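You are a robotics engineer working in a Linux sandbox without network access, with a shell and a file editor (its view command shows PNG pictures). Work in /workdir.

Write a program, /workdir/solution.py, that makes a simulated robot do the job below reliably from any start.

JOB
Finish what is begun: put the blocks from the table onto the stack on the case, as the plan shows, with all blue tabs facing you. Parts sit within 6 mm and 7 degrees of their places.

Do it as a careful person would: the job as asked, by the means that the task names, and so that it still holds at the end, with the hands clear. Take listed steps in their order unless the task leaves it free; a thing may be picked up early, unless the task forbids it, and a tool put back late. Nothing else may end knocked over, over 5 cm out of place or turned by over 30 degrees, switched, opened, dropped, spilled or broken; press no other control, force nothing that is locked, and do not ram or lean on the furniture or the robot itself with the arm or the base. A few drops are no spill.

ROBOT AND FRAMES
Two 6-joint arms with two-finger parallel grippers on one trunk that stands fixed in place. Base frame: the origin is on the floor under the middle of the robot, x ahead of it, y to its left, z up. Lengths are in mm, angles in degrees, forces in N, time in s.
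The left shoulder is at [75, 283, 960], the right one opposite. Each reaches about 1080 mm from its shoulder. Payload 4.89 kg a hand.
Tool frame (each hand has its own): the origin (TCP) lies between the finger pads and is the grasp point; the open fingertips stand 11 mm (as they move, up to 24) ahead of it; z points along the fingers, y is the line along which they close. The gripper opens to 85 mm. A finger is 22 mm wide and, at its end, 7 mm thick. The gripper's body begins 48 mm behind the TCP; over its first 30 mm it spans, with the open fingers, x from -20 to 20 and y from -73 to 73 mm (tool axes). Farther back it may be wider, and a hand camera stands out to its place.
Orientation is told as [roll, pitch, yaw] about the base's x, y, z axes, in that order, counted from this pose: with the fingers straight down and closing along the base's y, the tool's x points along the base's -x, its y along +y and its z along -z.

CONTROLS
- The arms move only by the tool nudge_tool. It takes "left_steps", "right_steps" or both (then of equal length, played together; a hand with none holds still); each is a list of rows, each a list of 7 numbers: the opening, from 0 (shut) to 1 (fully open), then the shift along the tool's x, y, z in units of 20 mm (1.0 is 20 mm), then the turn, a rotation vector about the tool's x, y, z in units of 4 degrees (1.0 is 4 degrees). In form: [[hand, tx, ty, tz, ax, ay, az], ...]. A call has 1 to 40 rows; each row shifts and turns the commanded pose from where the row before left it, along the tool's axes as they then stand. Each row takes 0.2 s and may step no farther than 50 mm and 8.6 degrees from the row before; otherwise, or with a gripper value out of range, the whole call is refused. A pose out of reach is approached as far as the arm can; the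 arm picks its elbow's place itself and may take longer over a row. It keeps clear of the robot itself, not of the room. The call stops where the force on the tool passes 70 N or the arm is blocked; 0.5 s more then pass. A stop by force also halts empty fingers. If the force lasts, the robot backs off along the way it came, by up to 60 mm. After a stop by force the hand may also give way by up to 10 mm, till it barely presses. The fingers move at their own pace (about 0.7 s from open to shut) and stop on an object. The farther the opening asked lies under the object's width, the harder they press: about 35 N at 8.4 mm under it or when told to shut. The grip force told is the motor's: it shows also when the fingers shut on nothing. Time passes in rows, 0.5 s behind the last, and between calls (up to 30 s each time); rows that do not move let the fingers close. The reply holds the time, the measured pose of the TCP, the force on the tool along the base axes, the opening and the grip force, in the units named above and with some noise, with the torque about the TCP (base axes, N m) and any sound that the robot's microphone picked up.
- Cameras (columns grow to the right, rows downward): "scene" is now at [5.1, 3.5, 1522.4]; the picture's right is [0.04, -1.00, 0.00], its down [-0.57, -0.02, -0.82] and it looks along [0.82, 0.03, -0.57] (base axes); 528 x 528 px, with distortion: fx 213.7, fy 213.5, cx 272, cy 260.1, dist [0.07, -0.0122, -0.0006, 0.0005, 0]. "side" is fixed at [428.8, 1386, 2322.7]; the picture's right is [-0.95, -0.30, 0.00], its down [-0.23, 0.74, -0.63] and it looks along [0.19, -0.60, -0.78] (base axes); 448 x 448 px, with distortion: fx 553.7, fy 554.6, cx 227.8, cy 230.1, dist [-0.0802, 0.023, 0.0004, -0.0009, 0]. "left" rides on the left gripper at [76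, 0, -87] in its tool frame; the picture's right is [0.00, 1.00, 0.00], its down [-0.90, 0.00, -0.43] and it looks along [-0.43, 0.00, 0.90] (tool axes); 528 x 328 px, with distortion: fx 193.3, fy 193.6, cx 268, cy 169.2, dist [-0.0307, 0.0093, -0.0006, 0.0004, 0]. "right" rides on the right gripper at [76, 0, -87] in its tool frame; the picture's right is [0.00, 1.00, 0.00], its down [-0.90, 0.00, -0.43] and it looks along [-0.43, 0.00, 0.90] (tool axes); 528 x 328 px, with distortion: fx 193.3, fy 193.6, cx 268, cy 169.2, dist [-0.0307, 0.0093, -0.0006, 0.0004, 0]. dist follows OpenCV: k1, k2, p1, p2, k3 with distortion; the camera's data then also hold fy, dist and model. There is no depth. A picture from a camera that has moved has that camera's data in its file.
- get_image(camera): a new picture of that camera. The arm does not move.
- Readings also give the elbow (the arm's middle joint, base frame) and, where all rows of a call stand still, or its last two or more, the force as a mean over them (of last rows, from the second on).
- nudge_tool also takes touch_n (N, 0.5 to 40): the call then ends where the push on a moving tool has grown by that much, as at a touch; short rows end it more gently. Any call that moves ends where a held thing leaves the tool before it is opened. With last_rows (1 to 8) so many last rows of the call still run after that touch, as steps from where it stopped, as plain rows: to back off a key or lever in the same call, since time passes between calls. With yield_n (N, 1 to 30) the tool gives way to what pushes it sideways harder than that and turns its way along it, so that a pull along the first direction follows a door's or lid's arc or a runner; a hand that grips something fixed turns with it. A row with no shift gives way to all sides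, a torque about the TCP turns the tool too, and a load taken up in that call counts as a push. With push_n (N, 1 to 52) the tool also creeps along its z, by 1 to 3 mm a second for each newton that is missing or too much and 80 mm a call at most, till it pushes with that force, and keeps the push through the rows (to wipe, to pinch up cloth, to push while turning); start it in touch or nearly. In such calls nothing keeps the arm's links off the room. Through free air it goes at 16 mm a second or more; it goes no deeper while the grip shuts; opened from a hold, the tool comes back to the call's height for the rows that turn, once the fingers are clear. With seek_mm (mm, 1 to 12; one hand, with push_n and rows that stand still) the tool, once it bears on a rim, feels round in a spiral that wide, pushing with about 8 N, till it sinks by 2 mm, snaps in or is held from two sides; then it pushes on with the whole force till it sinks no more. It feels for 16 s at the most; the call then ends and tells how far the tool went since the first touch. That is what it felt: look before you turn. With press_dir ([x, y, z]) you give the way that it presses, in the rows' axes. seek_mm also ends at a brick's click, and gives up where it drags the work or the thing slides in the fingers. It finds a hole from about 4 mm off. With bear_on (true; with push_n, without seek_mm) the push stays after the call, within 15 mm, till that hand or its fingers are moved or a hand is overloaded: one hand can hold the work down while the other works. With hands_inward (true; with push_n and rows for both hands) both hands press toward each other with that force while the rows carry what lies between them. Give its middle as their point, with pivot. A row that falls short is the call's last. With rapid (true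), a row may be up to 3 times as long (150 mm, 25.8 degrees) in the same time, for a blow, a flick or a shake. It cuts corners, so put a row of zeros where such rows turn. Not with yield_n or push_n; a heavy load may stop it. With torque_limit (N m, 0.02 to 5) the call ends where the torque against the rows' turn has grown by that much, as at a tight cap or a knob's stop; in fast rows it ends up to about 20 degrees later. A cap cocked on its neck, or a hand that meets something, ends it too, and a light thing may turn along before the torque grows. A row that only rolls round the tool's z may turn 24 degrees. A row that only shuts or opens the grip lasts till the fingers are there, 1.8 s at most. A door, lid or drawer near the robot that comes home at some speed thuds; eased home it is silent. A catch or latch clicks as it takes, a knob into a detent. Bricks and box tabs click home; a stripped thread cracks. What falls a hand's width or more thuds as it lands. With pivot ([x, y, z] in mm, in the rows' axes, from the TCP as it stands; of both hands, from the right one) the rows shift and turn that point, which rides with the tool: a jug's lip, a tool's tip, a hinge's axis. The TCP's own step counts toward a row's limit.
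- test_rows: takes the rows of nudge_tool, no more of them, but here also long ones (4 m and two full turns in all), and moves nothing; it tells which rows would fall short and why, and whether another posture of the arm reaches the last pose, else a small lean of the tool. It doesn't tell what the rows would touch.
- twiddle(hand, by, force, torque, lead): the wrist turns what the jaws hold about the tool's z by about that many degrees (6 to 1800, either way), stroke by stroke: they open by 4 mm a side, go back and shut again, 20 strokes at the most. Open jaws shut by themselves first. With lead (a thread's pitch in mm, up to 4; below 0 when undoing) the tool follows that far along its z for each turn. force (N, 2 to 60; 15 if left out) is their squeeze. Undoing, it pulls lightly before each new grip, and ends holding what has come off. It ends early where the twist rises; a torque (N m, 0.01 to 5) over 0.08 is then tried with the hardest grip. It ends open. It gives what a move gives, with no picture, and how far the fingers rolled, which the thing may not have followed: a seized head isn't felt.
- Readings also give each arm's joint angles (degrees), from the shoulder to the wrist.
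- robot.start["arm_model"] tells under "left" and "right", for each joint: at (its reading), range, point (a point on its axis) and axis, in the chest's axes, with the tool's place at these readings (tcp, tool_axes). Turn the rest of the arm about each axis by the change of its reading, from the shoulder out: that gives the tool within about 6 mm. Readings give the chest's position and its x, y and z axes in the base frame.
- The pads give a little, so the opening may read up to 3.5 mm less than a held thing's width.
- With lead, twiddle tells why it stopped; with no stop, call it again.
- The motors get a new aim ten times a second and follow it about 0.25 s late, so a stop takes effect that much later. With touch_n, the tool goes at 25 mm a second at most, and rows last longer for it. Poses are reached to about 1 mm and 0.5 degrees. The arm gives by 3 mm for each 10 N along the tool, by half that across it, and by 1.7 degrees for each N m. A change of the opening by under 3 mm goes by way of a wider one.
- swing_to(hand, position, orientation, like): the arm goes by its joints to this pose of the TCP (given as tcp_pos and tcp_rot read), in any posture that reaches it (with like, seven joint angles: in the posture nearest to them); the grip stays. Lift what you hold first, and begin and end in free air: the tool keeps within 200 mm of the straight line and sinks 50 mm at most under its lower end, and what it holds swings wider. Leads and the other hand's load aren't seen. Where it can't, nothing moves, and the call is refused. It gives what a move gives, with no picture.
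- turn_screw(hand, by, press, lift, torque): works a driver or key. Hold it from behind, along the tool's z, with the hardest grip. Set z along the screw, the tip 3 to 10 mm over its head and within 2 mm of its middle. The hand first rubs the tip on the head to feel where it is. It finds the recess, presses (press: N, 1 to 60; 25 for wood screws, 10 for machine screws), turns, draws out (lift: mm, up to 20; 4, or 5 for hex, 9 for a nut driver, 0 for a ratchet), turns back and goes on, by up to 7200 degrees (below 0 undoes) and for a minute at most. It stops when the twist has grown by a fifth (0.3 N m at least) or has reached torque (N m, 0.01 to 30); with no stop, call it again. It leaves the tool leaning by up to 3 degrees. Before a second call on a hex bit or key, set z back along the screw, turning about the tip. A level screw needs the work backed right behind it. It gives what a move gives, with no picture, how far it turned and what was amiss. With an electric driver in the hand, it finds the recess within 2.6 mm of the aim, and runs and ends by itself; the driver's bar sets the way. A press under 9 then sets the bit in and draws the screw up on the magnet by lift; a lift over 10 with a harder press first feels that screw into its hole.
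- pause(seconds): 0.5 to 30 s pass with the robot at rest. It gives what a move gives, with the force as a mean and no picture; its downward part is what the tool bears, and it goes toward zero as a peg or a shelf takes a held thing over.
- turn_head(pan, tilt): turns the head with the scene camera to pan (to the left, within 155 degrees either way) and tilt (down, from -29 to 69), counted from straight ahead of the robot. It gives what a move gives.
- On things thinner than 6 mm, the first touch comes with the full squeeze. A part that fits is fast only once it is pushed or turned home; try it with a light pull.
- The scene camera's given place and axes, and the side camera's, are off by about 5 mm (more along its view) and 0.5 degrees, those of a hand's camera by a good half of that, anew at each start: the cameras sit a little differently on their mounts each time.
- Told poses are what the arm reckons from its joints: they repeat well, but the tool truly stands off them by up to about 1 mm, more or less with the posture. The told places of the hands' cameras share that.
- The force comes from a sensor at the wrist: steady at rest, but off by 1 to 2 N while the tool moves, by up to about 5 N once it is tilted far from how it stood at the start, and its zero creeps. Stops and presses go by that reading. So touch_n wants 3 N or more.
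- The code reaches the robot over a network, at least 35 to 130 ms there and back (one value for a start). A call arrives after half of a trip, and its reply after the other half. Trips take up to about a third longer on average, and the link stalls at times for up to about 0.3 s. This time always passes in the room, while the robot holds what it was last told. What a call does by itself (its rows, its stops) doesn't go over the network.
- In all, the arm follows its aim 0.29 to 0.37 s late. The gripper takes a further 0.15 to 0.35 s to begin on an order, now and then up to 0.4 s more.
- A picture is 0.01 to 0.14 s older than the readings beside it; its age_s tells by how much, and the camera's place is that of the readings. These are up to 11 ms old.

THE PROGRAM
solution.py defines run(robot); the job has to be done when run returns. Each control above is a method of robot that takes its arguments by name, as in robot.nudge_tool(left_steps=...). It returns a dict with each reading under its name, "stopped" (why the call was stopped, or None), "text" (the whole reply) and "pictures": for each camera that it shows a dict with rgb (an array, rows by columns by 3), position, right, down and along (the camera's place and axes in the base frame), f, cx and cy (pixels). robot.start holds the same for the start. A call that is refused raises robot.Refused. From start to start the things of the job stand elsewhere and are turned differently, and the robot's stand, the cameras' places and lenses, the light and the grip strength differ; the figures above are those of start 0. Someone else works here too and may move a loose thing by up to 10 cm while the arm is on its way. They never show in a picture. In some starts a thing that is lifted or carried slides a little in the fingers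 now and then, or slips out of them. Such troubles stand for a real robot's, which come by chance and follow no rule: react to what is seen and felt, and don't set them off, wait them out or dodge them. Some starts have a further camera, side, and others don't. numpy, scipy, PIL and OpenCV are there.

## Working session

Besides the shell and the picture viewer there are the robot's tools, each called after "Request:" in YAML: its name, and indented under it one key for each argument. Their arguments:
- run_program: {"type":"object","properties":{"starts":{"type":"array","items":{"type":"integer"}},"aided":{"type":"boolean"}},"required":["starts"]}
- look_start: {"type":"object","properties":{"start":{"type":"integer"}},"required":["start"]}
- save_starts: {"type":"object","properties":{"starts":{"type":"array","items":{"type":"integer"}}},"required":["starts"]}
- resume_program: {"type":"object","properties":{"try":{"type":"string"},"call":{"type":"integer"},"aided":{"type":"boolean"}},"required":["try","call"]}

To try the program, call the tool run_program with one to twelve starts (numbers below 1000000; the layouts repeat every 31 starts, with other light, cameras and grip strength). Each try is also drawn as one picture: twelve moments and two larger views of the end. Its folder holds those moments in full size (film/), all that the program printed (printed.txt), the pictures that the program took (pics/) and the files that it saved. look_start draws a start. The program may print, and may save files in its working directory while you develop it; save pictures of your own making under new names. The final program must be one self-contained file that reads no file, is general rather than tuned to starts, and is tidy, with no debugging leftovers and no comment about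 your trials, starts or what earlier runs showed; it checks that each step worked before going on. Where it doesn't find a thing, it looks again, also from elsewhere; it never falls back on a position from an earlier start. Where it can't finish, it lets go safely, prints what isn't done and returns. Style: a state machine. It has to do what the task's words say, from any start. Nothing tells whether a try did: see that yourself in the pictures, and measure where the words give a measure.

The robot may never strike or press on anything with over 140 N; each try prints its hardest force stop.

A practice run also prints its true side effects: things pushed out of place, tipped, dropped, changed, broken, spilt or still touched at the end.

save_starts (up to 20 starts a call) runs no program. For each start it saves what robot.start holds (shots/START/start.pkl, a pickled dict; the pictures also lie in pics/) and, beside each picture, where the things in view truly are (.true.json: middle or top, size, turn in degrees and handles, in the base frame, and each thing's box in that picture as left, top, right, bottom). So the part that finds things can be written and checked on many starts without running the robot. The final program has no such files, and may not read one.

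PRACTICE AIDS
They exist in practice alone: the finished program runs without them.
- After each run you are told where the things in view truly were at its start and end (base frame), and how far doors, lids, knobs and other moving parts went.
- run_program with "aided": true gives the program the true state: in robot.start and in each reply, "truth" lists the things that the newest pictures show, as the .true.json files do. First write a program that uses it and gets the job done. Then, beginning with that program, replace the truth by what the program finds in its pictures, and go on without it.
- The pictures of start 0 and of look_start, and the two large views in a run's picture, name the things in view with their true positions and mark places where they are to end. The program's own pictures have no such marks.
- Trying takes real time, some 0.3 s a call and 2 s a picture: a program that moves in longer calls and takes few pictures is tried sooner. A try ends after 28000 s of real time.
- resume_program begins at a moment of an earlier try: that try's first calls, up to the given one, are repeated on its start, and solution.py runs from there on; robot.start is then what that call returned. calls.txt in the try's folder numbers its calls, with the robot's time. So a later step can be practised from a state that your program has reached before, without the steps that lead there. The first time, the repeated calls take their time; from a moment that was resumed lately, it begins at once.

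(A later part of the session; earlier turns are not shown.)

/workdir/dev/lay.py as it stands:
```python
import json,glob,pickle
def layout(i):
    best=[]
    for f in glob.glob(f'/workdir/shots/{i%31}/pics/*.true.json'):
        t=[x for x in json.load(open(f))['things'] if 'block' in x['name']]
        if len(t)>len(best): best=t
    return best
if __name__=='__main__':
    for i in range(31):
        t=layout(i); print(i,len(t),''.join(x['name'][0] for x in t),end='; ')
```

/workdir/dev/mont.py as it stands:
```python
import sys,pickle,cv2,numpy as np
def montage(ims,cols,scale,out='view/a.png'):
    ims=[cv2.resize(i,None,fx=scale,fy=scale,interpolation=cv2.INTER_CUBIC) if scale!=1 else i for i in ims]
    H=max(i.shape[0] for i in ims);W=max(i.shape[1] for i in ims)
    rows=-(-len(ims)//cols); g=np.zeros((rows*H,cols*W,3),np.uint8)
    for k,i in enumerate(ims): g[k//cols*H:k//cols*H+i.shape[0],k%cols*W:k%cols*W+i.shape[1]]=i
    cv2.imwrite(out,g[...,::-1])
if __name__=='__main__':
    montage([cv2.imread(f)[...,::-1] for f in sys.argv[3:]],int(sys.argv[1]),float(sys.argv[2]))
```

```bash
cd /workdir; cat dev/p2.py dev/p2b.py
```

```text
# ---------------------------------------------------------------- seeing

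# Ranges of hue (degrees) and saturation, and the least brightness.
PALETTE = {
    "red": (-3, 17, 0.6, 2, 0.15), "orange": (17, 31, 0.68, 2, 0.2),
    "yellow": (30, 56, 0.68, 2, 0.15), "green": (90, 138, 0.35, 2, 0.08),
    "teal": (144, 187, 0.35, 2, 0.1), "blue": (213, 250, 0.27, 2, 0.06),
    "purple": (255, 300, 0.32, 2, 0.1), "pink": (312, 359, 0.3, 0.85, 0.15),
    "white": (-200, 200, -1, 0.26, 0.28), "tab": (189, 213, 0.32, 2, 0.1),
    "wood": (17, 42, 0.28, 0.68, 0.3),
}

# The cubes' edges are rounded, so a dark groove runs between each two of them.
EDGE_RADIUS = 1.3
GROOVE_DEPTH = 0.7

# The change of colour from pixel to pixel that a faint edge has.
FAINT = 0.025

# By so many pixels an outline may seem swollen, through blur or dark gaps around it.
SWELLING = 0.8

# Points spread evenly over the unit square.
SCATTER = np.outer(np.arange(700), [0.7548777, 0.5698403]) % 1

# The rounded finger pads, as the boxes that give the same outline in the hand camera.
PAD_HALF = (9.75, 3.5, 18.5)
PAD_ASIDE = -1.4
PAD_INSET = 0.4


def finger_outlines(opening):
    """Corners of the convex parts of the fingers that the hand camera sees."""
    tip, inner = fingertip(opening), opening / 2
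    parts = [(11.5, [(inner, tip), (inner + 7.5, tip), (inner, tip - 40), (inner + 7.5, tip - 40)]),
             (10.5, [(inner + 7, tip - 9), (inner + 14, tip - 12), (inner + 16, tip - 42),
                     (inner + 2, tip - 42)]),
             (14.0, [(inner, tip - 41), (inner + 14, tip - 41), (21, -72), (8, -72)]),
             (13.5, [(inner + 8, tip - 41), (inner + 31, tip - 44), (inner + 34, tip - 52),
                     (70, -72), (20, -72)]),
             (19.5, [(0, -50), (24, -50), (24, -72), (0, -72)])]
    return [np.array([(x, side * y, z) for y, z in outline for x in (-half, half)])
            for half, outline in parts for side in (-1, 1)]


class View:
    """A picture of a hand camera, with the place it was taken from."""

    def __init__(self, picture, tool, opening, mount, gains):
        self.raw = cv2.GaussianBlur(np.asarray(picture["rgb"], np.float32) / 255, (0, 0), 0.6)
        self.focal = np.array([picture["f"], picture.get("fy", picture["f"])])
        self.centre = np.array([picture["cx"], picture["cy"]])
        self.lens = np.array(picture.get("dist", np.zeros(5)), float)
        self.tool, self.opening = tool, opening
        self.set_mount(mount)
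        self.set_gains(gains)

    def set_gains(self, gains):
        self.rgb = self.raw * np.float32(gains)
        hue, saturation, value = cv2.split(cv2.cvtColor(self.rgb, cv2.COLOR_RGB2HSV))
        # Shade makes colours deeper and warm ones redder; that is taken out.
        shade = 0.7 - value
        self.hsv = hue + 16 * shade * (hue < 70), saturation - 0.3 * shade, value
        self.shares = {}

    def set_mount(self, mount):
        self.pose = self.tool @ mount
        self.eye = self.pose[:3, 3]
        self.usable = np.ones(self.raw.shape[:2], np.float32)
        for outline in finger_outlines(self.opening):
            self.hide(apply(self.tool, outline))

    def hide(self, corners):
        """Leave the part of the picture that these points span out of account."""
        if ((corners - self.eye) @ self.pose[:3, 2]).min() > 10:
            hull = cv2.convexHull(self.project(corners).round().astype(np.int32))
            cv2.fillConvexPoly(self.usable, hull, 0)

    def project(self, points):
        local = (points - self.eye) @ self.pose[:3, :3]
        x, y = np.clip(local[:, :2] / np.maximum(local[:, 2:], 1e-3), -3, 3).T
        k1, k2, p1, p2, k3 = self.lens
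        r2 = np.minimum(x * x + y * y, 3.5)
        gain = 1 + r2 * (k1 + r2 * (k2 + r2 * k3))
        return np.c_[x * gain + 2 * p1 * x * y + p2 * (r2 + 2 * x * x),
                     y * gain + 2 * p2 * x * y + p1 * (r2 + 2 * y * y)] * self.focal + self.centre

    def flatten(self, pixels):
        """Pixels as points one unit ahead of an ideal camera."""
        bent = ((pixels - self.centre) / self.focal).reshape(-1, 1, 2)
        return cv2.undistortPoints(bent, np.eye(3), self.lens)[:, 0]

    def rays(self, flat):
        return unit(np.c_[flat, np.ones(len(flat))]) @ self.pose[:3, :3].T

    def share(self, colour):
        """For each pixel, from 0 to 1, how well it has this colour."""
        if colour not in self.shares:
            hue, saturation, value = self.hsv
            if colour == "finger":
                margins = [(0.45 - value) / 0.15]
            else:
                first, last, pale, vivid, dark = PALETTE[colour]
                off = np.abs((hue - (first + last) / 2 + 180) % 360 - 180)
                margins = [((last - first) / 2 - off) / 5, (saturation - pale) / 0.14,
                           (vivid - saturation) / 0.14, (value - dark) / 0.05]
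            self.shares[colour] = np.prod(np.clip(np.array(margins) + 0.5, 0, 1), 0, np.float32)
        return self.shares[colour]


def sample(image, pixels):
    """The image's values at these pixels; zero outside."""
    spots = pixels.reshape(len(pixels), -1, 2).astype(np.float32)
    return cv2.remap(image, spots, None, cv2.INTER_LINEAR).reshape(pixels.shape[:-1] + image.shape[2:])


# Points on edges as a picture should show them: each one's place, its outward direction,
# the same two in the picture, the pixels to a mm, its colour, whether that colour lies on
# both sides (crease) and whether it is a groove.
Edges = collections.namedtuple("Edges", "point across pixel normal scale tint crease groove")

# A pose, and how well the pictures bear it out (0 to 1).
Fit = collections.namedtuple("Fit", "pose merit")


def better(*fits):
    return max(fits, key=lambda fit: fit.merit)


def find_edges(view, edges, reach):
    """How many pixels outward of each point its edge lies, and how distinct it is (0 to 1)."""
    offsets = np.arange(-reach - 3, reach + 3.1, 0.5)
    line = edges.pixel[:, None] + offsets[:, None] * edges.normal[:, None]
    along = edges.normal[:, ::-1] * [1, -1] * np.maximum(edges.scale, 0.6)[:, None]
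    profile = np.mean([sample(view.rgb, line + t * along[:, None])
                       for t in (-1.6, -0.8, 0, 0.8, 1.6)], 0)

    # A mere darkening of the background may be a shadow, so it counts half.
    change = profile[:, 2:] - profile[:, :-2]
    shade = unit(np.roll(profile, 4, 1))[:, 1:-1] * ~edges.crease[:, None, None]
    slope = np.linalg.norm(change - 0.5 * shade * (shade * change).sum(2, keepdims=True), axis=2)
    light = np.linalg.norm(profile, axis=2)
    dip = np.minimum(np.roll(light, 4, 1), np.roll(light, -4, 1)) - light
    strength = np.where(edges.groove[:, None], np.maximum(dip[:, 1:-1], 0), slope)
    usable = sample(view.usable, line) > 0.99
    strength *= usable[:, 2:] & usable[:, :-2]

    own = np.zeros(line.shape[:2])
    for colour in set(edges.tint):
        own[edges.tint == colour] = sample(view.share(colour), line[edges.tint == colour])
    inside, outside = own[:, 2:-10], own[:, 10:-2]
    before, here, after = strength[:, 4:-6], strength[:, 5:-5], strength[:, 6:-4]
    distinct = (here ** 2 / (here ** 2 + FAINT ** 2) * ((here >= before) & (here > after))
                * (0.2 + 0.8 * inside) * (1 - 0.6 * np.abs(outside - edges.crease[:, None])))
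    best = (distinct * here ** 0.3 * np.exp(-(offsets[6:-6] / reach) ** 2)).argmax(1)
    before, here, after, distinct = (a[np.arange(len(best)), best]
                                     for a in (before, here, after, distinct))
    peak = 0.25 * (after - before) / np.maximum(2 * here - before - after, 1e-6)
    return np.clip(offsets[6 + best] + peak, -reach - 1, reach + 1), distinct


class Model:
    """Coloured boxes that move as one, with points along their edges."""

    def __init__(self, parts):
        """parts: (colour, boxes to take edges from, boxes that fill it, edge radius)."""
        self.solid, colours, rows, tints = Boxes(), [], [], []
        for colour, boxes, filling, radius in parts:
            self.solid += filling
            colours += [colour] * len(filling)
            rows += self.edge_points(boxes, filling, radius)
            tints += [colour] * (len(rows) - len(tints))
        self.edges, self.tints, self.colours = np.array(rows), np.array(tints), np.array(colours)

    @staticmethod
    def edge_points(boxes, filling, radius):
        """Rows of: a point on an edge's axis, its two faces' normals, its radius, 1 if a groove."""
        for middle, half, axes in zip(boxes.middle, boxes.half - radius, boxes.axes):
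            for k, a, b in itertools.product(range(3), (-1, 1), (-1, 1)):
                faces = np.array([a * axes[:, k - 1], b * axes[:, k - 2]])
                edge = middle + [half[k - 1], half[k - 2]] @ faces
                joined = filling.distance(edge + 3 * radius * faces) < 0.1 * radius
                if joined.all():
                    continue
                groove, count = joined.any(), max(1, round(half[k] / 2.2))
                if groove:
                    edge += (radius + np.where(joined, PLAY / 2, -GROOVE_DEPTH)) @ faces
                for t in (np.arange(count) - (count - 1) / 2) * 1.8 * half[k] / count:
                    yield np.r_[edge + t * axes[:, k], faces.ravel(), radius * ~groove, groove]

    @staticmethod
    def of(*placed):
        """The model of blocks, each given with its pose in the model's frame."""
        parts = []
        for block, pose in placed:
            parts += [("tab", block.ribs.at(pose), block.ribs.at(pose), 0.0),
                      (block.colour, block.body.at(pose), block.filling.at(pose), EDGE_RADIUS)]
        return Model(parts)

    def seen(self, view, pose, others, rays):
        """The colour that each ray meets ("" for none, "other" for other boxes), and how far."""
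        hit, depth = (self.solid.at(pose) + others).first_hit(view.eye, rays)
        return np.r_[self.colours, ["other"] * len(others), [""]][hit], depth

    def outline(self, view, pose, others):
        """The edges that a picture should show at this pose, or None."""
        point, radius = apply(pose, self.edges[:, :3]), self.edges[:, 9:10]
        one, two = self.edges[:, 3:6] @ pose[:3, :3].T, self.edges[:, 6:9] @ pose[:3, :3].T
        ray = unit(point - view.eye)
        facing = -np.c_[(ray * one).sum(1), (ray * two).sum(1)]
        crease = facing.min(1) > 0.03
        across = unit(np.cross(ray, np.cross(one, two)))
        across *= np.sign((across * (one + two)).sum(1, keepdims=True) + 1e-9)
        point += radius * np.where(crease[:, None], (one + two) / np.sqrt(2), across)
        pixel = view.project(point)
        normal = unit(view.project(point + np.cross(one, two)) - pixel)[:, ::-1] * [1, -1]
        scale = ((view.project(point + across) - pixel) * normal).sum(1)
        edges = Edges(point, across, pixel, normal * np.sign(scale)[:, None], np.abs(scale) + 1e-6,
                      self.tints, crease, self.edges[:, 10] > 0)
        shown = facing.max(1) > 0.05
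        for side in (-4, 0, 4):
            shown &= sample(view.usable, pixel + side * normal) > 0.99
        edges = Edges(*(a[shown] for a in edges))

        sight, beside = edges.point - view.eye, edges.across * (0.5 + 1.6 / edges.scale)[:, None]
        inner = self.seen(view, pose, others, unit(sight - beside))[0]
        outer = self.seen(view, pose, others, unit(sight + beside))[0]
        depth = self.seen(view, pose, others, unit(sight))[1]
        shown = ((inner == edges.tint) & (edges.crease == (outer == edges.tint))
                 & (depth > np.linalg.norm(sight, axis=1) - 2.5))
        return Edges(*(a[shown] for a in edges)) if shown.any() else None

    def match(self, view, pose, others, reach):
        """Find the edges in a picture, within so many pixels of where the pose puts them.

        Returns, for each point, the pixels it moves with each of the pose's six steps and
        with a swelling of the outline, the pixels it has to move, and how distinct it is."""
        edges = self.outline(view, pose, others)
        if edges is None:
            return np.zeros((0, 7)), np.zeros(0), np.zeros(0)
        push = edges.across @ pose[:3, :3] * edges.scale[:, None]
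        rates = np.c_[push, np.radians(np.cross(apply(inv(pose), edges.point), push)), ~edges.crease]
        return (rates, *find_edges(view, edges, reach))

    def fit(self, views, pose, others, freedom, axes=np.eye(3), reaches=(9, 6, 4, 3, 2, 2)):
        """Move the pose until the edges lie on those of the pictures.

        freedom tells how far it may be expected to shift along the axes and turn about them.
        Returns the pose and the part of the edge points that then have an edge under them."""
        strain = np.kron(np.eye(2), pose[:3, :3].T @ axes) / freedom
        start, stiffness, support = pose, block_diag(strain @ strain.T, SWELLING ** -2), 0.0
        for reach in reaches:
            found = [self.match(view, pose, others, reach) for view in views]
            rates, shift, distinct = (np.concatenate(a) for a in zip(*found))
            if len(shift) < 15:
                return pose, 0.0
            step, gone = np.zeros(7), np.r_[to_step(inv(start) @ pose), 0]
            for spread in (1.0, 0.6, 0.35, 0.25, 0.25):
                weight = distinct / (1 + ((shift - rates @ step) / (spread * reach)) ** 2) ** 2
                weighted = rates.T * weight / reach
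                step = np.linalg.solve(weighted @ rates + stiffness, weighted @ shift - stiffness @ gone)
            pose = pose @ from_step(step[:6])
            support = np.mean(np.minimum(distinct / 0.3, 1) * np.exp(-(shift - rates @ step) ** 2))
        return pose, support

    def overlap(self, views, pose, others=Boxes()):
        """How well the colours in the pictures fill this pose's outline and no more (0 to 1)."""
        colours = sorted(set(self.colours))
        both, either = np.zeros(len(colours)), np.full(len(colours), 10.0)
        for view in views:
            corners = view.project(apply(pose, self.solid.points()))
            low, high = corners.min(0), corners.max(0)
            low, high = low - 0.12 * (high - low), high + 0.12 * (high - low)
            pixels = low + (high - low) * SCATTER
            pixels = pixels[sample(view.usable, pixels) > 0.99]
            if len(pixels):
                shown = self.seen(view, pose, others, view.rays(view.flatten(pixels)))[0]
                for i, colour in enumerate(colours):
                    share = sample(view.share(colour), pixels) * (shown != "other")
                    both[i] += share[shown == colour].sum()
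                    either[i] += np.maximum(share, shown == colour).sum()
        weight = np.where(np.array(colours) == "tab", 3, 1)
        return (weight @ both) / (weight @ either)

    def best_fit(self, views, poses, others, freedom, axes=np.eye(3), tries=6):
        """The best fit that the likeliest of these poses lead to."""
        if len(poses) > tries:
            poses = sorted(poses, key=lambda pose: -self.overlap(views, pose, others))[:tries]
        best = Fit(None, 0.0)
        for pose in poses:
            pose, support = self.fit(views, pose, others, freedom, axes)
            best = better(best, Fit(pose, np.sqrt(support * self.overlap(views, pose, others))))
        return best


def find_mount(views):
    """Where a camera sits on its hand, from the finger pads in its pictures."""
    inner, tip = views[0].opening / 2 + PAD_INSET, fingertip(views[0].opening) - PAD_INSET
    pads = Boxes([(PAD_ASIDE, side * (inner + PAD_HALF[1]), tip - PAD_HALF[2]) for side in (-1, 1)],
                 [PAD_HALF] * 2)
    model = Model([("finger", pads, pads, 0.0)])
    x, y, z = model.edges[:, :3].T
    outline = (z > tip - 1) | ((x < 0) & (np.abs(y) < inner + 1) & (z > tip - 35))
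    model.edges, model.tints = model.edges[outline], model.tints[outline]
    shifts = []
    for view in views:
        view.usable[:] = 1
        pose, support = model.fit([view], view.tool, Boxes(), [5, 5, 5, 0.01, 0.01, 0.01],
                                  reaches=(14, 8, 4, 2, 2))
        if support > 0.6:
            shifts.append((inv(view.tool) @ pose)[:3, 3])
    if not shifts:
        raise Trouble("a hand camera does not show its fingers")
    return shifted(inv(views[0].tool) @ views[0].pose, -np.median(shifts, axis=0))


# ---------------------------------------------------------------- reading the plan

INKS = {"red": (0.9, 0.27, 0.18), "orange": (1.0, 0.58, 0.24), "yellow": (1.0, 0.73, 0.18),
        "green": (0.21, 0.61, 0.15), "teal": (0.22, 0.65, 0.6), "blue": (0.2, 0.29, 0.52),
        "purple": (0.57, 0.27, 0.75), "pink": (0.97, 0.48, 0.7), "white": (0.95, 0.95, 0.95)}


def blobs(mask, least):
    """The pixels (column, row) of each connected patch of a mask that has at least so many."""
    labels, _ = ndimage.label(mask)
    sizes = np.bincount(labels.ravel())
    return [np.argwhere(labels == i)[:, ::-1] for i in np.flatnonzero(sizes >= least) if i]


def quadrangle(points):
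    """Corners of the outline of these points, from its four longest sides, clockwise."""
    hull = cv2.convexHull(points.astype(np.float32))
    hull = cv2.approxPolyDP(hull, 0.004 * cv2.arcLength(hull, True), True)[:, 0]
    ends = np.c_[hull, np.ones(len(hull))]
    lines = np.cross(ends, np.roll(ends, -1, 0))
    lines = lines[np.sort(np.argsort(np.hypot(*lines[:, :2].T))[-4:])]
    corners = np.cross(lines, np.roll(lines, -1, 0))
    return corners[:, :2] / (corners[:, 2:] + 1e-12)


def chroma(rgb):
    """Colours as complex numbers: zero for grey, and strong ones on the unit circle by hue."""
    hue, saturation, _ = cv2.cvtColor(np.float32(rgb).reshape(-1, 1, 3), cv2.COLOR_RGB2HSV).T
    return (np.minimum(saturation / 0.6, 1) * np.exp(1j * np.radians(hue))).reshape(rgb.shape[:-1])


def inks_of(colours):
    """The ink that each colour shows, in the light that explains them best."""
    lights = [bright * np.array([1 + warm, 1 + green, 1 - warm]) for bright, warm, green
              in itertools.product((1, 1.2, 1.4), np.linspace(-0.2, 0.2, 5), (-0.1, 0, 0.1))]
    shown = chroma(np.minimum(np.array(lights)[:, None] * list(INKS.values()), 1))
    misfit = np.abs(shown[:, None] - chroma(colours)[:, None])
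    return np.array(list(INKS))[misfit[misfit.min(2).sum(1).argmin()].argmin(1)]


def read_grid(view, corners, columns, rows):
    """The blocks drawn between these corners (from top left), if they fit such a grid."""
    square = np.float32([(0, rows), (columns, rows), (columns, 0), (0, 0)])
    warp = cv2.getPerspectiveTransform(square, np.float32(corners))
    cells = np.array(list(np.ndindex(columns, rows)))

    def colours(across, up):
        spots = cells[:, None] + np.array(list(itertools.product(across, up)))
        flat = cv2.perspectiveTransform(spots, warp).reshape(-1, 2)
        return sample(view.raw, view.project(view.eye + view.rays(flat)).reshape(spots.shape))

    inside = colours((0.42, 0.6, 0.78), (0.22, 0.4, 0.58))
    if np.quantile(inside.std(1).max(1), 0.9) > 0.06 * inside.mean():
        return []
    strokes = colours((0.3, 0.45, 0.6), (0.74, 0.8, 0.86)), colours((0.14, 0.2, 0.26), (0.4, 0.55, 0.7))
    marked = np.linalg.norm(np.mean(strokes, 2) - inside.mean(1), axis=2).min(0)
    inks, blocks = inks_of(inside.mean(1)), []
    for colour in INKS:
        labels, count = ndimage.label((inks == colour).reshape(columns, rows))
        for label in range(1, count + 1):
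            own = np.flatnonzero(labels == label)
            own = own[np.argsort(-marked[own])]
            if len(own) != 4 or marked[own[0]] < 1.5 * marked[own[1]]:
                return []
            places = [tuple(cell) for cell in cells[own].tolist()]
            blocks.append(Block(colour, places, places[0]))
    return blocks


def plans_in(view):
    """Each plan that a picture shows in full: its blocks, and its corners as flat points."""
    masks = [ndimage.binary_closing(np.abs(chroma(view.raw * gains)) * view.usable > 0.5, np.ones((3, 3)))
             for gains in ([1, 1, 1], [0.87, 1, 1.15], [0.78, 1, 1.3])]
    for pixels in itertools.chain(*(blobs(mask, 1500) for mask in masks)):
        areas = [sample(view.share(colour), pixels[::20]).mean() for colour in INKS]
        corners = quadrangle(view.flatten(pixels)) if np.sum(np.greater(areas, 0.03)) >= 4 else []
        if len(corners) == 4:
            upward = (corners + np.roll(corners, -1, 0)) @ view.pose[2, :2]
            corners = np.roll(corners, -upward.argmax(), 0)
            for columns, rows in itertools.product(range(2, 13), range(2, 9)):
                blocks = read_grid(view, corners, columns, rows) if columns * rows % 4 == 0 else []
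                if len(blocks) >= 4:
                    yield blocks, corners


def read_plan(views):
    """The plan's blocks as the nearest pictures show them, and a box around its board."""
    readings = [(view, *plan) for view in views for plan in plans_in(view)]
    if not readings:
        raise Trouble("the plan cannot be read")
    readings.sort(key=lambda reading: -cv2.contourArea(np.float32(reading[2])))
    texts = [[(b.name, b.cells) for b in blocks] for _, blocks, _ in readings]
    likeliest = max(texts, key=lambda text: (len(text), texts[:4].count(text)))
    view, blocks, corners = readings[texts.index(likeliest)]
    columns, rows = np.max([cell for b in blocks for cell in b.cells], 0) + 1.0
    square = np.array([(0, rows, 0), (columns, rows, 0), (columns, 0, 0), (0, 0, 0)])
    _, rot, pos = cv2.solvePnP(square, corners, np.eye(3), None)

    def sheet(cell):
        return view.pose @ frame(cv2.Rodrigues(rot)[0], cell * pos[:, 0])

    def agreement(cell):
        return sum(sample(other.share(b.colour), other.project(
            apply(sheet(cell), cell * np.c_[np.add(b.cells, within), np.zeros(4)]))).sum()
            for other in views for b in blocks for within in (0.15, 0.85))

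    cell = max(np.arange(15.0, 60.0), key=agreement)
    board = Boxes([(cell * columns / 2, cell * (rows / 2 + 0.2), -10)],
                  [(cell * (columns / 2 + 1.1), cell * (rows / 2 + 1.4), 10)])
    return blocks, board.at(sheet(cell))
```

```bash
cd /workdir; cat dev/p3b.py; cat dev/lib.py; ls runs/013_start132; cat runs/013_start132/printed.txt | head -50
```

```text
# ---------------------------------------------------------------- finding things

UPRIGHT = turn("xz", 90, -90)
ANY_TURN = Rotation.random(700, random_state=0).as_matrix()

# How freely a fit may shift along x, y, z and turn about them.
FREE = [20, 20, 20, 10, 10, 10]
RESTING = [20, 20, 3, 0.05, 0.05, 20]
STANDING = [20, 20, 20, 0.01, 0.01, 10]
UNTURNED = [10, 10, 10, 0.01, 0.01, 0.01]
ALONG_PADS = [10, 0.5, 10, 0.01, 0.01, 0.01]
BETWEEN_PADS = [10, 0.5, 10, 0.01, 15, 0.01]

# Merits of a fit.
SURE = 0.58
GOOD = 0.5
LIKELY = 0.38


def sightings(views, colour, hidden):
    """Where patches of a colour that could be a block lie: (how many pictures agree, view, point).

    What the pictures show of the hidden boxes is left out."""
    found, shares = [], [view.share(colour) * view.usable for view in views]
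    for view, share in zip(views, shares):
        pixels = np.argwhere(share > 0.5)
        mask = np.zeros(share.shape, bool)
        if len(pixels):
            mask[share > 0.5] = hidden.first_hit(view.eye, view.rays(view.flatten(pixels[:, ::-1])))[0] < 0
        mask = ndimage.binary_opening(mask, np.ones((4, 4)))
        mask |= (view.share("tab") > 0.5) & ndimage.binary_dilation(mask, iterations=10)
        for pixels in blobs(ndimage.binary_closing(mask, np.ones((7, 7))), 150):
            flat = view.flatten(pixels)
            angles = (1 + (flat * flat).sum(1)) ** -1.5 / view.focal.prod()
            away = np.sqrt(5 * CUBE ** 2 / angles.sum()) * np.linspace(0.5, 1.3, 60)
            points = view.eye + np.outer(away, unit(angles @ view.rays(flat)))
            votes = sum(sample(s, other.project(points)) for other, s in zip(views, shares))
            found.append((votes.max(), view, points[votes > votes.max() - 0.5].mean(0)))
    return sorted(found, key=lambda sighting: -sighting[0])


def find_stack(world, views):
    """Find the stack's frame from its lowest blocks, and tell whether they were found."""
    rots = [turn("z", yaw) @ UPRIGHT for yaw in range(-60, 61, 15)]
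    best = Fit(None, 0.3)
    for block in (b for b in world.blocks if b.bottom == 0):
        poses = [frame(rot, point - rot @ block.middle) @ inv(block.slot)
                 for _, _, point in sightings(views, block.colour, world.board)[:6] for rot in rots]
        best = better(best, Model.of((block, block.slot)).best_fit(views, poses, world.board, STANDING))
    if best.pose is None:
        return False
    standing = [b for b in world.blocks
                if b.model.best_fit(views, [best.pose @ b.slot], world.board, STANDING).merit > LIKELY]
    if len(standing) < 2:
        return False
    world.stack = best.pose
    world.level = world.level or world.case_top()
    for block in standing:
        block.stacked, block.pose = True, world.place(block)
    return track_stack(world, views, STANDING)


def track_stack(world, views, freedom=UNTURNED):
    """Fit the standing blocks as one, and tell whether they were found."""
    standing = world.standing()
    if not standing:
        return True
    model = Model.of(*((b, inv(world.stack) @ b.pose) for b in standing))
    stack, support = model.fit(views, world.stack, world.room(*standing).boxes, freedom)
    DBG('track', to_step(inv(world.stack) @ stack), round(support, 2))
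    if support > 0.35:
        world.move_stack(stack)
    return support > 0.35


def check_stack(world, views, blocks=None):
    """See which blocks stand in the stack, and note those that are not where they should be."""
    crooked = world.crooked()
    for block in blocks or [b for b in world.blocks if b.stacked or b.pose is None]:
        believed = block.pose if block.stacked else world.place(block)
        poses = [believed @ frame(turn("y", yaw)) for yaw in (0, -12, 12)]
        pose, merit = refit(world, block, views, poses)
        DBG('check', block.colour, pose is not None and to_step(inv(believed) @ pose), round(merit, 2))
        block.stacked = merit > LIKELY and near(pose, world.place(block), 18, 25)
        if not block.stacked:
            block.pose = None
        elif block in crooked or not near(pose, believed, 3.5, 4):
            block.pose = pose
        else:
            block.pose = believed


def find_gains(world, views):
    """The gains of red, green and blue that make the case's lid grey in a camera's pictures."""
    across = np.linspace(0, max(b.column for b in world.blocks) * PITCH, 15)
    lid = apply(world.stack, [(x, -CUBE / 2, z) for x in across for z in (50, 70)])
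    colours = [colour for view in views for colour in sample(view.raw, view.project(lid))
               * sample(view.usable, view.project(lid))[:, None] if colour.min() > 0.2]
    grey = np.median(colours, 0) if len(colours) > 20 else np.ones(3)
    return np.clip(grey.mean() / grey, 0.8, 1.25)


def find_level(world, views):
    """The table's height, roughly, from the blocks that lie on it."""
    heights = [point[2] - CUBE / 2 for block in world.loose()
               for votes, _, point in sightings(views, block.colour, world.board)[:3] if votes > 1.5]
    return np.median(heights or [world.level])


def refit(world, block, views, poses):
    """The best fit of a loose block near these poses; level, unless it clearly leans."""
    others = world.room(block).boxes
    fit = block.model.best_fit(views, poses, others, RESTING)
    if fit.pose is not None:
        leaning = block.model.best_fit(views, [fit.pose], others, FREE)
        if leaning.merit > fit.merit + 0.02 and apart(fit.pose, leaning.pose)[1] > 3:
            return leaning
    return fit


def guesses(world, block, views):
    """Sets of poses that a loose block may have, the commonest first."""
    if block.pose is not None:
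        yield [block.pose]
    others = world.room(block).boxes
    seen, rests = sightings(views, block.colour, others), block.rests()

    def likeliest(options):
        options.sort(key=lambda option: -block.model.overlap([option[0]], option[1], others))
        return [pose for _, pose in options[:60]]

    for group in (rests[:1], rests[1:]):
        options = []
        for (_, view, point), rest, level in itertools.product(seen, group, (world.level, world.case_top())):
            height = apply(block.lying(rest, point, level), block.middle)[2]
            stretch = (height - view.eye[2]) / (point - view.eye)[2]
            spot = view.eye + stretch * (point - view.eye)
            if 0.6 < stretch < 1.4 and world.surface(spot) == level:
                options += [(view, block.lying(turn("z", yaw) @ rest, spot, level))
                            for yaw in range(0, 360, 15)]
        yield likeliest(options)
    aloft = [(view, point) for _, view, point in seen if 0 < point[2] - world.level < 320]
    yield likeliest([(view, frame(rot, point - rot @ block.middle))
                     for view, point in aloft[:4] for rot in ANY_TURN])


def find_block(world, block, views):
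    """The pose of a loose block, or None."""
    best = Fit(None, LIKELY)
    for poses in guesses(world, block, views):
        best = better(best, refit(world, block, views, poses))
        DBG('find', block.colour, len(poses), round(best.merit, 2))
        if best.merit > SURE:
            break
    return best.pose


def find_hold(world, arm, view):
    """The pose of the block in a hand; it may have slid or turned between the pads."""
    block, axes = arm.load, view.tool[:3, :3]
    others, believed = world.room(block).boxes, view.tool @ inv(arm.grasp)
    pads = view.tool @ frame(pos=(0, 0, fingertip(view.opening) - 6))
    poses = [pads @ frame(turn("y", angle), (x, 0, z)) @ inv(pads) @ believed
             for x, z, angle in itertools.product((-7, 0, 7), (-5, 0, 5, 10), range(-30, 31, 10))]
    straight = block.model.best_fit([view], [believed], others, ALONG_PADS, axes)
    turned = better(block.model.best_fit([view], poses, others, BETWEEN_PADS, axes, tries=4),
                    block.model.best_fit([view], [believed], others, BETWEEN_PADS, axes))
    DBG('hold', *[(f.pose is not None and to_step(inv(believed) @ f.pose), round(f.merit, 2)) for f in (straight, turned)])
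    if better(straight, turned).merit < LIKELY:
        raise Trouble(f"the {block.name} is not to be seen in the hand")
    return turned.pose if turned.merit > straight.merit + 0.015 else straight.pose


def find_spots(world, views):
    """Points of the table that are well away from its edges and from foreign things."""
    grid = np.mgrid[300:1400:25, -1100:1100:25].astype(float)
    points = np.c_[grid.reshape(2, -1).T, np.full(grid[0].size, world.level)]
    boxes, wood, looks = world.room().boxes, 0, 0
    for view in views:
        pixels = view.project(points)
        shown = sample(view.usable, pixels) * (boxes.first_hit(view.eye, unit(points - view.eye))[0] < 0)
        wood, looks = wood + shown * sample(view.share("wood"), pixels), looks + shown
    table = (wood > 0.4 * looks) | (boxes.distance(points) < np.where(looks > 0.5, 20, 70))
    labels, _ = ndimage.label(ndimage.distance_transform_edt(table.reshape(grid[0].shape), 25) >= 100)
    return grid[:, labels == np.bincount(labels.ravel(), minlength=2)[1:].argmax() + 1].T
import sys,time,glob,pickle,os
sys.path.insert(0,'/workdir/dev')
exec(''.join(open(f'/workdir/dev/{n}.py').read() for n in ('p1','p2','p2b','p3','p3b','p4','truth') if os.path.exists(f'/workdir/dev/{n}.py')))
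from lay import layout
from mont import montage
np.set_printoptions(precision=2,suppress=True,linewidth=200)
def draw(view,items,scale=2,others=None):
    im=(np.clip(view.rgb,0,1)*255).astype(np.uint8).copy()
    im=cv2.resize(im,None,fx=scale,fy=scale,interpolation=cv2.INTER_CUBIC)
    u=cv2.resize(view.usable,None,fx=scale,fy=scale)
    cs,_=cv2.findContours((u<0.5).astype(np.uint8),cv2.RETR_LIST,cv2.CHAIN_APPROX_NONE); cv2.drawContours(im,cs,-1,(255,0,255),1)
    for bx in items:
        P=bx.points().reshape(-1,8,3)
        for p in P:
            q=((view.project(p)+0.5)*scale-0.5)
            for i in range(8):
                for k in (1,2,4):
                    if i&k==0:
                        mid=(p[i]+p[i|k])/2; d=np.linalg.norm(mid-view.eye)
                        if bx.first_hit(view.eye,unit(mid-view.eye)[None])[1][0]>d-1:
                            cv2.line(im,tuple((q[i]*16).astype(int).tolist()),tuple((q[i|k]*16).astype(int).tolist()),(255,255,0),1,cv2.LINE_AA,4)
    return im
def load_runs(pat='runs/00[78]*/log.pkl'):
    out=[]
    for f in sorted(glob.glob(pat)):
        L=pickle.load(open(f,'rb'))
        for side in ('left','right'):
            m=find_mount([View(l['picture'],l['pose'],CAMERA_MOUNT,l['opening']) for l in L if l['tag']=='survey' and l['side']==side])
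            for l in L:
                if l['side']==side: l['mount']=m; l['view']=View(l['picture'],l['pose'],m,l['opening']); l['run']=f[5:16]
        out.append(L)
    return out
def DBG(*a): pass
class Rb: start=pickle.load(open('/workdir/shots/0/start.pkl','rb'))
def make_arms():
    rd=dict(Rb.start); return [Arm(Rb,s,rd) for s in ('left','right')]
def fresh_blocks(): return stacking_order([Block(*p) for p in PLAN])
BL=fresh_blocks()
def load_log(run):
    L=pickle.load(open(f'/workdir/runs/{run}/log.pkl','rb'))
    for i,l in enumerate(L):
        l['mount']=[k for k in L if k['side']==l['side']][-1]['mount']; l['i']=i; l['run']=run
    w=world_of([l for l in L if l['stack'] is not None][0])
    for side in ('left','right'):
        g=find_gains(w,[view_of(dict(l)) for l in L[:10] if l['side']==side])
        for l in L:
            if l['side']==side: l['gains']=g
    return L
def view_of(l):
    if 'view' not in l: l['view']=View(l['picture'],l['pose'],l['opening'],l['mount'],l.get('gains',1))
    return l['view']
def world_of(l,true=False,blocks=None):
    import copy
    w=World(make_arms()); w.blocks=[copy.copy(b) for b in blocks or BL]; w.stack=l['stack']; w.level=l['level']; w.board=Boxes(*l['board']); w.spots=l['spots']
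    for b,(n,p,s) in zip(w.blocks,l['belief']):
        b.pose,b.stacked=p,s
        if n==l['load']: b.pose=l['pose']@inv(l['grasp'])
        if true and p is not None:
            mid=(b.corners.max(0)+b.corners.min(0))/2; c=apply(b.pose,mid)
            t=min([t for t in l['truth'] if 'block' in t['name']],key=lambda t:np.linalg.norm(t['centre']-c))
            if np.linalg.norm(t['centre']-c)<25:
                R=turn('z',t['yaw'])@turn('x',t['tilt'] if abs(t['tilt']-90)>1.5 else 90); b.pose=frame(R,np.array(t['centre'])-R@mid)
    w.cur=next((b for b in w.blocks if b.name==l['block']),None)
    return w
def draw_match(view,model,pose,others,scale=4,reach=2,size=None):
    e=model.outline(view,pose,others); sh,di=find_edges(view,e,reach)
    im=cv2.resize((np.clip(view.rgb,0,1)**0.7*255).astype(np.uint8),None,fx=scale,fy=scale,interpolation=cv2.INTER_CUBIC)
    for p,n,s,d in zip(e.pixel,e.normal,sh,di):
        a=(p+.5)*scale-.5; b=(p+n*np.clip(s,-4,4)+.5)*scale-.5
        cv2.circle(im,tuple((a*16).astype(int).tolist()),24,(255,255,255),-1,cv2.LINE_AA,4)
        if d>.08: cv2.circle(im,tuple((b*16).astype(int).tolist()),int(12+24*d),(0,255,0),-1,cv2.LINE_AA,4)
    P=e.pixel; lo=np.maximum((P.min(0)-10)*scale,0).astype(int); hi=((P.max(0)+10)*scale).astype(int)
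    return im[lo[1]:hi[1],lo[0]:hi[0]]
def show(ims,cols=3,name='a'):
    h=max(i.shape[0] for i in ims); w=max(i.shape[1] for i in ims)
    ims=[np.pad(i,((0,h-i.shape[0]),(0,w-i.shape[1]),(0,0))) for i in ims]; ims+=[ims[0]*0]*(-len(ims)%cols)
    cv2.imwrite(f'/workdir/view/{name}.png',np.vstack([np.hstack(ims[i:i+cols]) for i in range(0,len(ims),cols)])[...,::-1])
calls.txt
film
film.png
log.pkl
out.txt
pics
printed.txt
solution.py
carry: the left arm did not arrive (dropped)
the white block of column 6, row 3 has slipped out of the fingers
lay: something lies where the white block of column 6, row 3 was to go
lay: something lies where the white block of column 6, row 3 was to go
lay: something lies where the white block of column 6, row 3 was to go
lay: there is no place to lay down the white block of column 6, row 3
lay: there is no place to lay down the white block of column 6, row 3
lay: there is no place to lay down the white block of column 6, row 3
lay: there is no place to lay down the white block of column 6, row 3
lay: there is no place to lay down the white block of column 6, row 3
lay: there is no place to lay down the white block of column 6, row 3
lay: there is no place to lay down the white block of column 6, row 3
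lay: there is no place to lay down the white block of column 6, row 3
lay: there is no place to lay down the white block of column 6, row 3
lay: there is no place to lay down the white block of column 6, row 3
lay: there is no place to lay down the white block of column 6, row 3
lay: there is no place to lay down the white block of column 6, row 3
lay: there is no place to lay down the white block of column 6, row 3
Not done: the white block of column 6, row 3 is not on the stack; the yellow block of column 2, row 3 is not o
```

```bash
cd /workdir; grep -n "" runs/013_start132/out.txt | cut -c1-190 | sed -n 1,400p | awk '/FORCED DROP/{f=1} f' | head -90
```

```text
94:    FORCED DROP (np.int64(4), 0.6372006215449806)
95:!! carry: the left arm did not arrive (dropped)
96:recover t=246.2 white left 18.0
97:!! the white block of column 6, row 3 has slipped out of the fingers
98:survey t=251.3 
99:    pic 25
100:    pic 26
101:    pic 27
102:    pic 28
103:    pic 29
104:    pic 30
105:    pic 31
106:    pic 32
107:    pic 33
108:    pic 34
109:    track [ 0.2  0.1  0.5 -0.   0.2 -0. ] 0.61
110:    check green [-0.7 -0.1 -1.4 -0.   0.4  0. ] 0.68
111:    check purple [-0.2  0.1  0.4  0.  -0.3  0. ] 0.73
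112:    check red [-0.1  0.7  1.3 -0.  -1.4  0. ] 0.7
113:    check blue [ 0.2  0.  -0.6  0.   0.6  0. ] 0.67
114:    check white [ 1.6  0.8 -3.  -0.  -6.1 -0. ] 0.16
115:    find white 60 0.59
116:    find yellow 1 0.74
117:    find pink 1 0.68
118:    find teal 1 0.69
119:    find red 1 0.62
120:    find orange 1 0.64
121:choose t=291.6 
122:approach t=291.6 white left 62.0
123:    pic 35 truth-belief [ -1.9   2.  -12.5] -89.0 165
124:    sight white [ 0.1  0.8  1.1 -0.1 -0.1  0.5] 0.56
125:take t=321.7 white left 62.0
126:lift t=329.4 white left 62.0
127:    pic 36 truth-belief [ -2.4   2.1 -12.7] -89.0 165
128:    hold (([-0. ,  0.3,  1.1, -0. , -0. ,  0. ]), (0.49)) (([ 0. , -5.8, 14.7, 18.7, -0. ,  0. ]), (0.55))
129:lay t=333.3 white left 62.0
130:    pic 37 truth-belief [ -1.3  -0.1 -28.7] -90.0 160
131:    hold (([ 0. , -0.1,  0.1, -0. , -0. ,  0. ]), (0.53)) (([ 0. ,  1.2, -4.6, -4.7, -0. ,  0. ]), (0.58))
132:    pic 38 truth-belief [ -0.7  -0.3 -23.9] -90.0 165
133:    hold (([ 0. ,  0.1, -0.2, -0. , -0. ,  0. ]), (0.53)) (([ 0.1,  0.7, -2.5, -2.7, -0. ,  0. ]), (0.55))
134:    nudge 346.2 [840.5, 509.3, 801.1] [-1.1, 0.1, -0.4] 36.8 stopped in row 5 (left hand): the force on the tool changed by as much as was asked; the commanded pose now lies on the row's
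135:!! lay: something lies where the white block of column 6, row 3 was to go
136:recover t=347.3 white left 62.0
137:lay t=350.5 white left 62.0
138:    pic 39 truth-belief [ -2.2   0.4 -26.8] -90.0 162
139:    hold (([-0. ,  0.3, -0.9, -0. , -0. ,  0. ]), (0.58)) (([-0. , -0.1,  0.9,  2.1, -0. , -0. ]), (0.57))
140:    nudge 357.8 [716.0, 459.9, 803.5] [0.5, -0.8, 0.4] 36.8 stopped in row 4 (left hand): the force on the tool changed by as much as was asked; the commanded pose now lies on the row's 
141:!! lay: something lies where the white block of column 6, row 3 was to go
142:recover t=359.0 white left 62.0
143:lay t=362.2 white left 62.0
144:    pic 40 truth-belief [ -1.8   1.2 -25.1] -120.0 162
145:    hold (([ 0. ,  0.2, -0.3, -0. , -0. ,  0. ]), (0.56)) (([ 0. , -0.2,  1.2,  1.5, -0. ,  0. ]), (0.55))
146:    nudge 369.4 [774.9, 350.3, 803.4] [0.8, 1.0, -1.2] 36.8 stopped in row 4 (left hand): the force on the tool changed by as much as was asked; the commanded pose now lies on the row's 
147:!! lay: something lies where the white block of column 6, row 3 was to go
148:recover t=370.6 white left 62.0
149:lay t=373.7 white left 62.0
150:!! lay: there is no place to lay down the white block of column 6, row 3
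151:recover t=373.7 white left 62.0
152:lay t=374.9 white left 62.0
153:!! lay: there is no place to lay down the white block of column 6, row 3
154:recover t=374.9 white left 62.0
155:lay t=376.1 white left 62.0
156:!! lay: there is no place to lay down the white block of column 6, row 3
157:recover t=376.1 white left 62.0
158:lay t=377.2 white left 62.0
159:!! lay: there is no place to lay down the white block of column 6, row 3
160:recover t=377.2 white left 62.0
161:lay t=378.4 white left 62.0
162:!! lay: there is no place to lay down the white block of column 6, row 3
163:recover t=378.4 white left 62.0
164:lay t=379.6 white left 62.0
165:!! lay: there is no place to lay down the white block of column 6, row 3
166:recover t=379.6 white left 62.0
167:lay t=380.8 white left 62.0
168:!! lay: there is no place to lay down the white block of column 6, row 3
169:recover t=380.8 white left 62.0
170:lay t=381.9 white left 62.0
171:!! lay: there is no place to lay down the white block of column 6, row 3
172:recover t=381.9 white left 62.0
173:lay t=383.1 white left 62.0
174:!! lay: there is no place to lay down the white block of column 6, row 3
175:recover t=383.1 white left 62.0
176:lay t=384.3 white left 62.0
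177:!! lay: there is no place to lay down the white block of column 6, row 3
178:recover t=384.3 white left 62.0
179:lay t=385.5 white left 62.0
180:!! lay: there is no place to lay down the white block of column 6, row 3
181:recover t=385.5 white left 62.0
182:lay t=386.7 white left 62.0
183:!! lay: there is no place to lay down the white block of column 6, row 3
```

View /workdir/runs/013_start132/film.png

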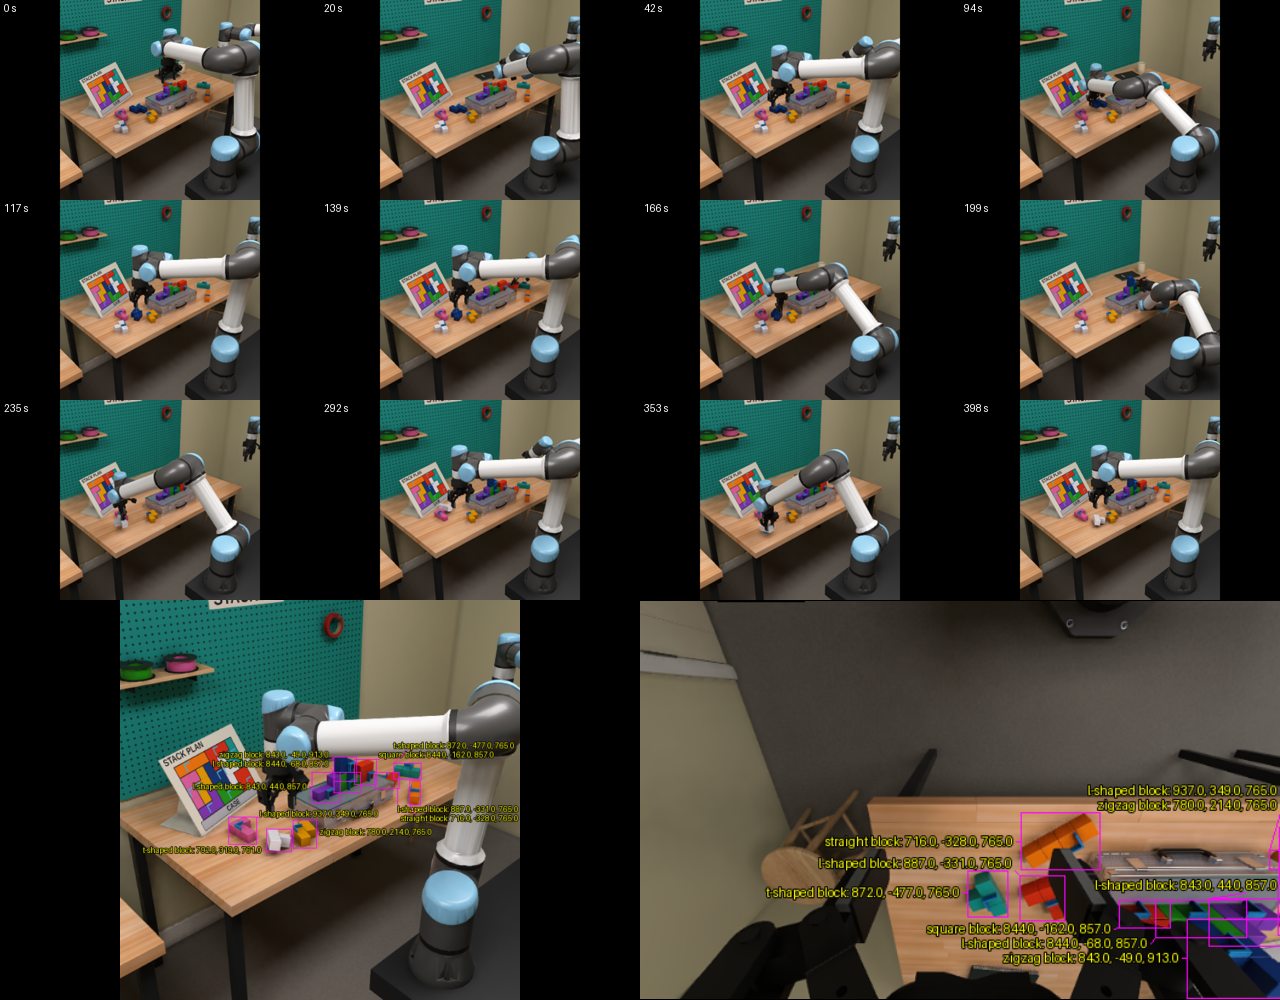

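```bash
cd /workdir; for s in 126 128 131; do echo == $s; grep -n -E '^!!|FORCED|straighten|^survey|check .* (0\.[0-4][0-9]?)$' runs/013_start$s/out.txt | cut -c1-150 | head -50; done
```

```text
== 126
1:survey t=0.0 
17:    check blue [-1.4  0.7  3.7 -0.   7.1 -0. ] 0.03
18:    check white [-4.4 -2.2  0.5 -0.  -4.2  0. ] 0.15
19:    check yellow [-2.8  0.4  0.3 -0.  -1.   0. ] 0.06
20:    check pink [ 0.9  0.3  7.9 -0.  19.3 -0. ] 0.05
21:    check teal [ 0.7 -0.8 -1.5  0.  -5.   0. ] 0.07
22:    check red [-3.1  0.4  4.4 -0.  16.6  0. ] 0.05
23:    check orange [ -0.1  -0.3   2.9  -0.  -12.   -0. ] 0.01
36:!! take: the fingers missed the red block of column 6, row 5
38:survey t=89.5 
101:    FORCED MOVE ((47.669032443333236), (10.047749583996687))
106:!! approach: the white block of column 6, row 3 is not where it was
108:survey t=249.6 
124:    check white [-6.  -0.1  1.6  0.  -6.4 -0. ] 0.17
170:    FORCED DROP (np.int64(5), 0.9854427854100758)
171:!! carry: the left arm did not arrive (dropped)
173:!! the yellow block of column 2, row 3 has slipped out of the fingers
174:survey t=424.8 
191:    check yellow [-3.2  0.5  6.3  0.  15.9 -0. ] 0.02
199:!! search: not found: the yellow block of column 2, row 3
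201:survey t=465.5 
216:    check yellow False 0.0
224:!! search: not found: the yellow block of column 2, row 3
226:survey t=510.1 
243:    check yellow False 0.0
251:!! search: not found: the yellow block of column 2, row 3
253:survey t=555.0 
270:    check yellow [ 8.2  0.2  3.4 -0.  -2.2  0. ] 0.03
278:!! search: not found: the yellow block of column 2, row 3
280:survey t=606.2 
295:    check yellow False 0.0
306:!! Not done: the yellow block of column 2, row 3 is not on the stack; the pink block of column 1, row 3 is not on the stack; the teal block of col
== 128
1:survey t=0.0 
17:    check blue [-1.3 -1.8  2.1  0.   1.8  0. ] 0.03
18:    check white [-1.7 -0.8  0.6 -0.   2.4 -0. ] 0.15
19:    check yellow [ 1.3 -1.3  3.2  0.  -1.9 -0. ] 0.03
20:    check pink [-0.3 -0.3  2.3 -0.   4.3 -0. ] 0.01
21:    check teal [-1.7  1.3  0.7 -0.   6.5  0. ] 0.08
22:    check red [ 0.9 -1.7  0.9  0.  15.5  0. ] 0.05
23:    check orange [ -3.2  -0.6   2.2   0.  -15.1   0. ] 0.04
117:    FORCED MOVE ((81.79037441434976), (11.814932300819875))
122:!! approach: the pink block of column 1, row 3 is not where it was
124:survey t=295.9 
142:    check pink [ 0.  -0.5  2.9  0.   1.6  0. ] 0.06
243:    FORCED DROP (np.int64(9), 0.9931849673921379)
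244:!! carry: the right arm did not arrive (dropped)
246:!! the orange block of column 2, row 5 has slipped out of the fingers
247:survey t=599.5 
268:    check orange [ -2.3  -0.5   1.4  -0.  -13.9   0. ] 0.03
272:!! search: not found: the orange block of column 2, row 5
274:survey t=643.8 
293:    check orange [-3.2 -1.4  2.3  0.   0.2 -0. ] 0.02
297:!! search: not found: the orange block of column 2, row 5
299:survey t=692.9 
320:    check orange [-2.2 -0.9  0.6 -0.  -0.1  0. ] 0.02
324:!! search: not found: the orange block of column 2, row 5
326:survey t=740.5 
347:    check orange [-2.3 -0.5  2.7  0.   0.7  0. ] 0.03
351:!! search: not found: the orange block of column 2, row 5
353:survey t=797.2 
372:    check orange [-1.2 -0.6  3.4  0.   0.5 -0. ] 0.02
382:straighten t=865.5 teal right 18.0
399:survey t=898.1 
420:    check orange [ -2.6  -0.7   2.2  -0.  -13.8   0. ] 0.03
424:!! search: not found: the orange block of column 2, row 5
426:survey t=942.7 
445:    check orange [-3.1 -0.2  2.5  0.   0.  -0. ] 0.02
449:!! search: not found: the orange block of column 2, row 5
451:survey t=990.8 
472:    check orange [-2.9 -0.8  1.1  0.   0.1 -0. ] 0.02
476:!! search: not found: the orange block of column 2, row 5
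478:survey t=1038.8 
499:    check orange [-3.  -0.5  3.2  0.   0.3  0. ] 0.03
504:survey t=1095.8 
530:!! Not done: the orange block of column 2, row 5 is not on the stack
== 131
1:survey t=0.0 
17:    check blue [-0.9 -1.6 -0.1  0.   1.   0. ] 0.04
18:    check white [-0.5  0.4  1.  -0.  -7.9  0. ] 0.15
19:    check yellow [ 0.9 -0.6  5.5 -0.  12.7 -0. ] 0.03
20:    check pink [-1.2 -0.1  0.8  0.   0.1  0. ] 0.0
21:    check teal [-0.8  0.9  2.9 -0.   7.1 -0. ] 0.05
22:    check red [-1.1  0.1  5.6  0.  13.6 -0. ] 0.07
23:    check orange [  0.5  -1.8  -1.3   0.  -16.9  -0. ] 0.02
54:    FORCED DROP (np.int64(3), 0.9340755381473609)
55:!! carry: the left arm did not arrive (dropped)
57:!! the blue block of column 5, row 3 has slipped out of the fingers
58:survey t=142.3 
73:    check blue [ 0.7 -2.   0.7  0.   4.2  0. ] 0.02
86:!! search: not found: the blue block of column 5, row 3
88:survey t=184.1 
100:    check blue [-1.7 -1.1  1.  -0.   0.6  0. ] 0.0
114:!! search: not found: the blue block of column 5, row 3
116:survey t=247.1 
130:    check blue [-1.5 -0.3 -0.1 -0.   4.3  0. ] 0.0
144:!! search: not found: the blue block of column 5, row 3
146:survey t=297.3 
160:    check blue [-1.4 -0.7  1.7  0.   2.5  0. ] 0.02
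174:!! search: not found: the blue block of column 5, row 3
176:survey t=370.3 
188:    check blue [-2.2  0.3  3.5  0.  -0.1  0. ] 0.0
217:survey t=461.4 
231:    check blue [-0.7 -1.6  1.8  0.  -4.8  0. ] 0.02
245:!! search: not found: the blue block of column 5, row 3
247:survey t=503.4 
259:    check blue False 0.0
273:!! search: not found: the blue block of column 5, row 3
275:survey t=564.0 
289:    check blue [ -0.1  -1.6  -1.6  -0.  -14.6   0. ] 0.0
303:!! search: not found: the blue block of column 5, row 3
305:survey t=612.5 
319:    check blue [-0.5 -0.5  2.7  0.   9.9  0. ] 0.02
333:!! search: not found: the blue block of column 5, row 3
335:survey t=681.4 
347:    check blue [-2.3  0.8  3.5  0.  -0.2  0. ] 0.0
364:!! Not done: the red block of column 8, row 1 is not on the stack; the blue block of column 5, row 3 is not on the stack; the white block of colum
```

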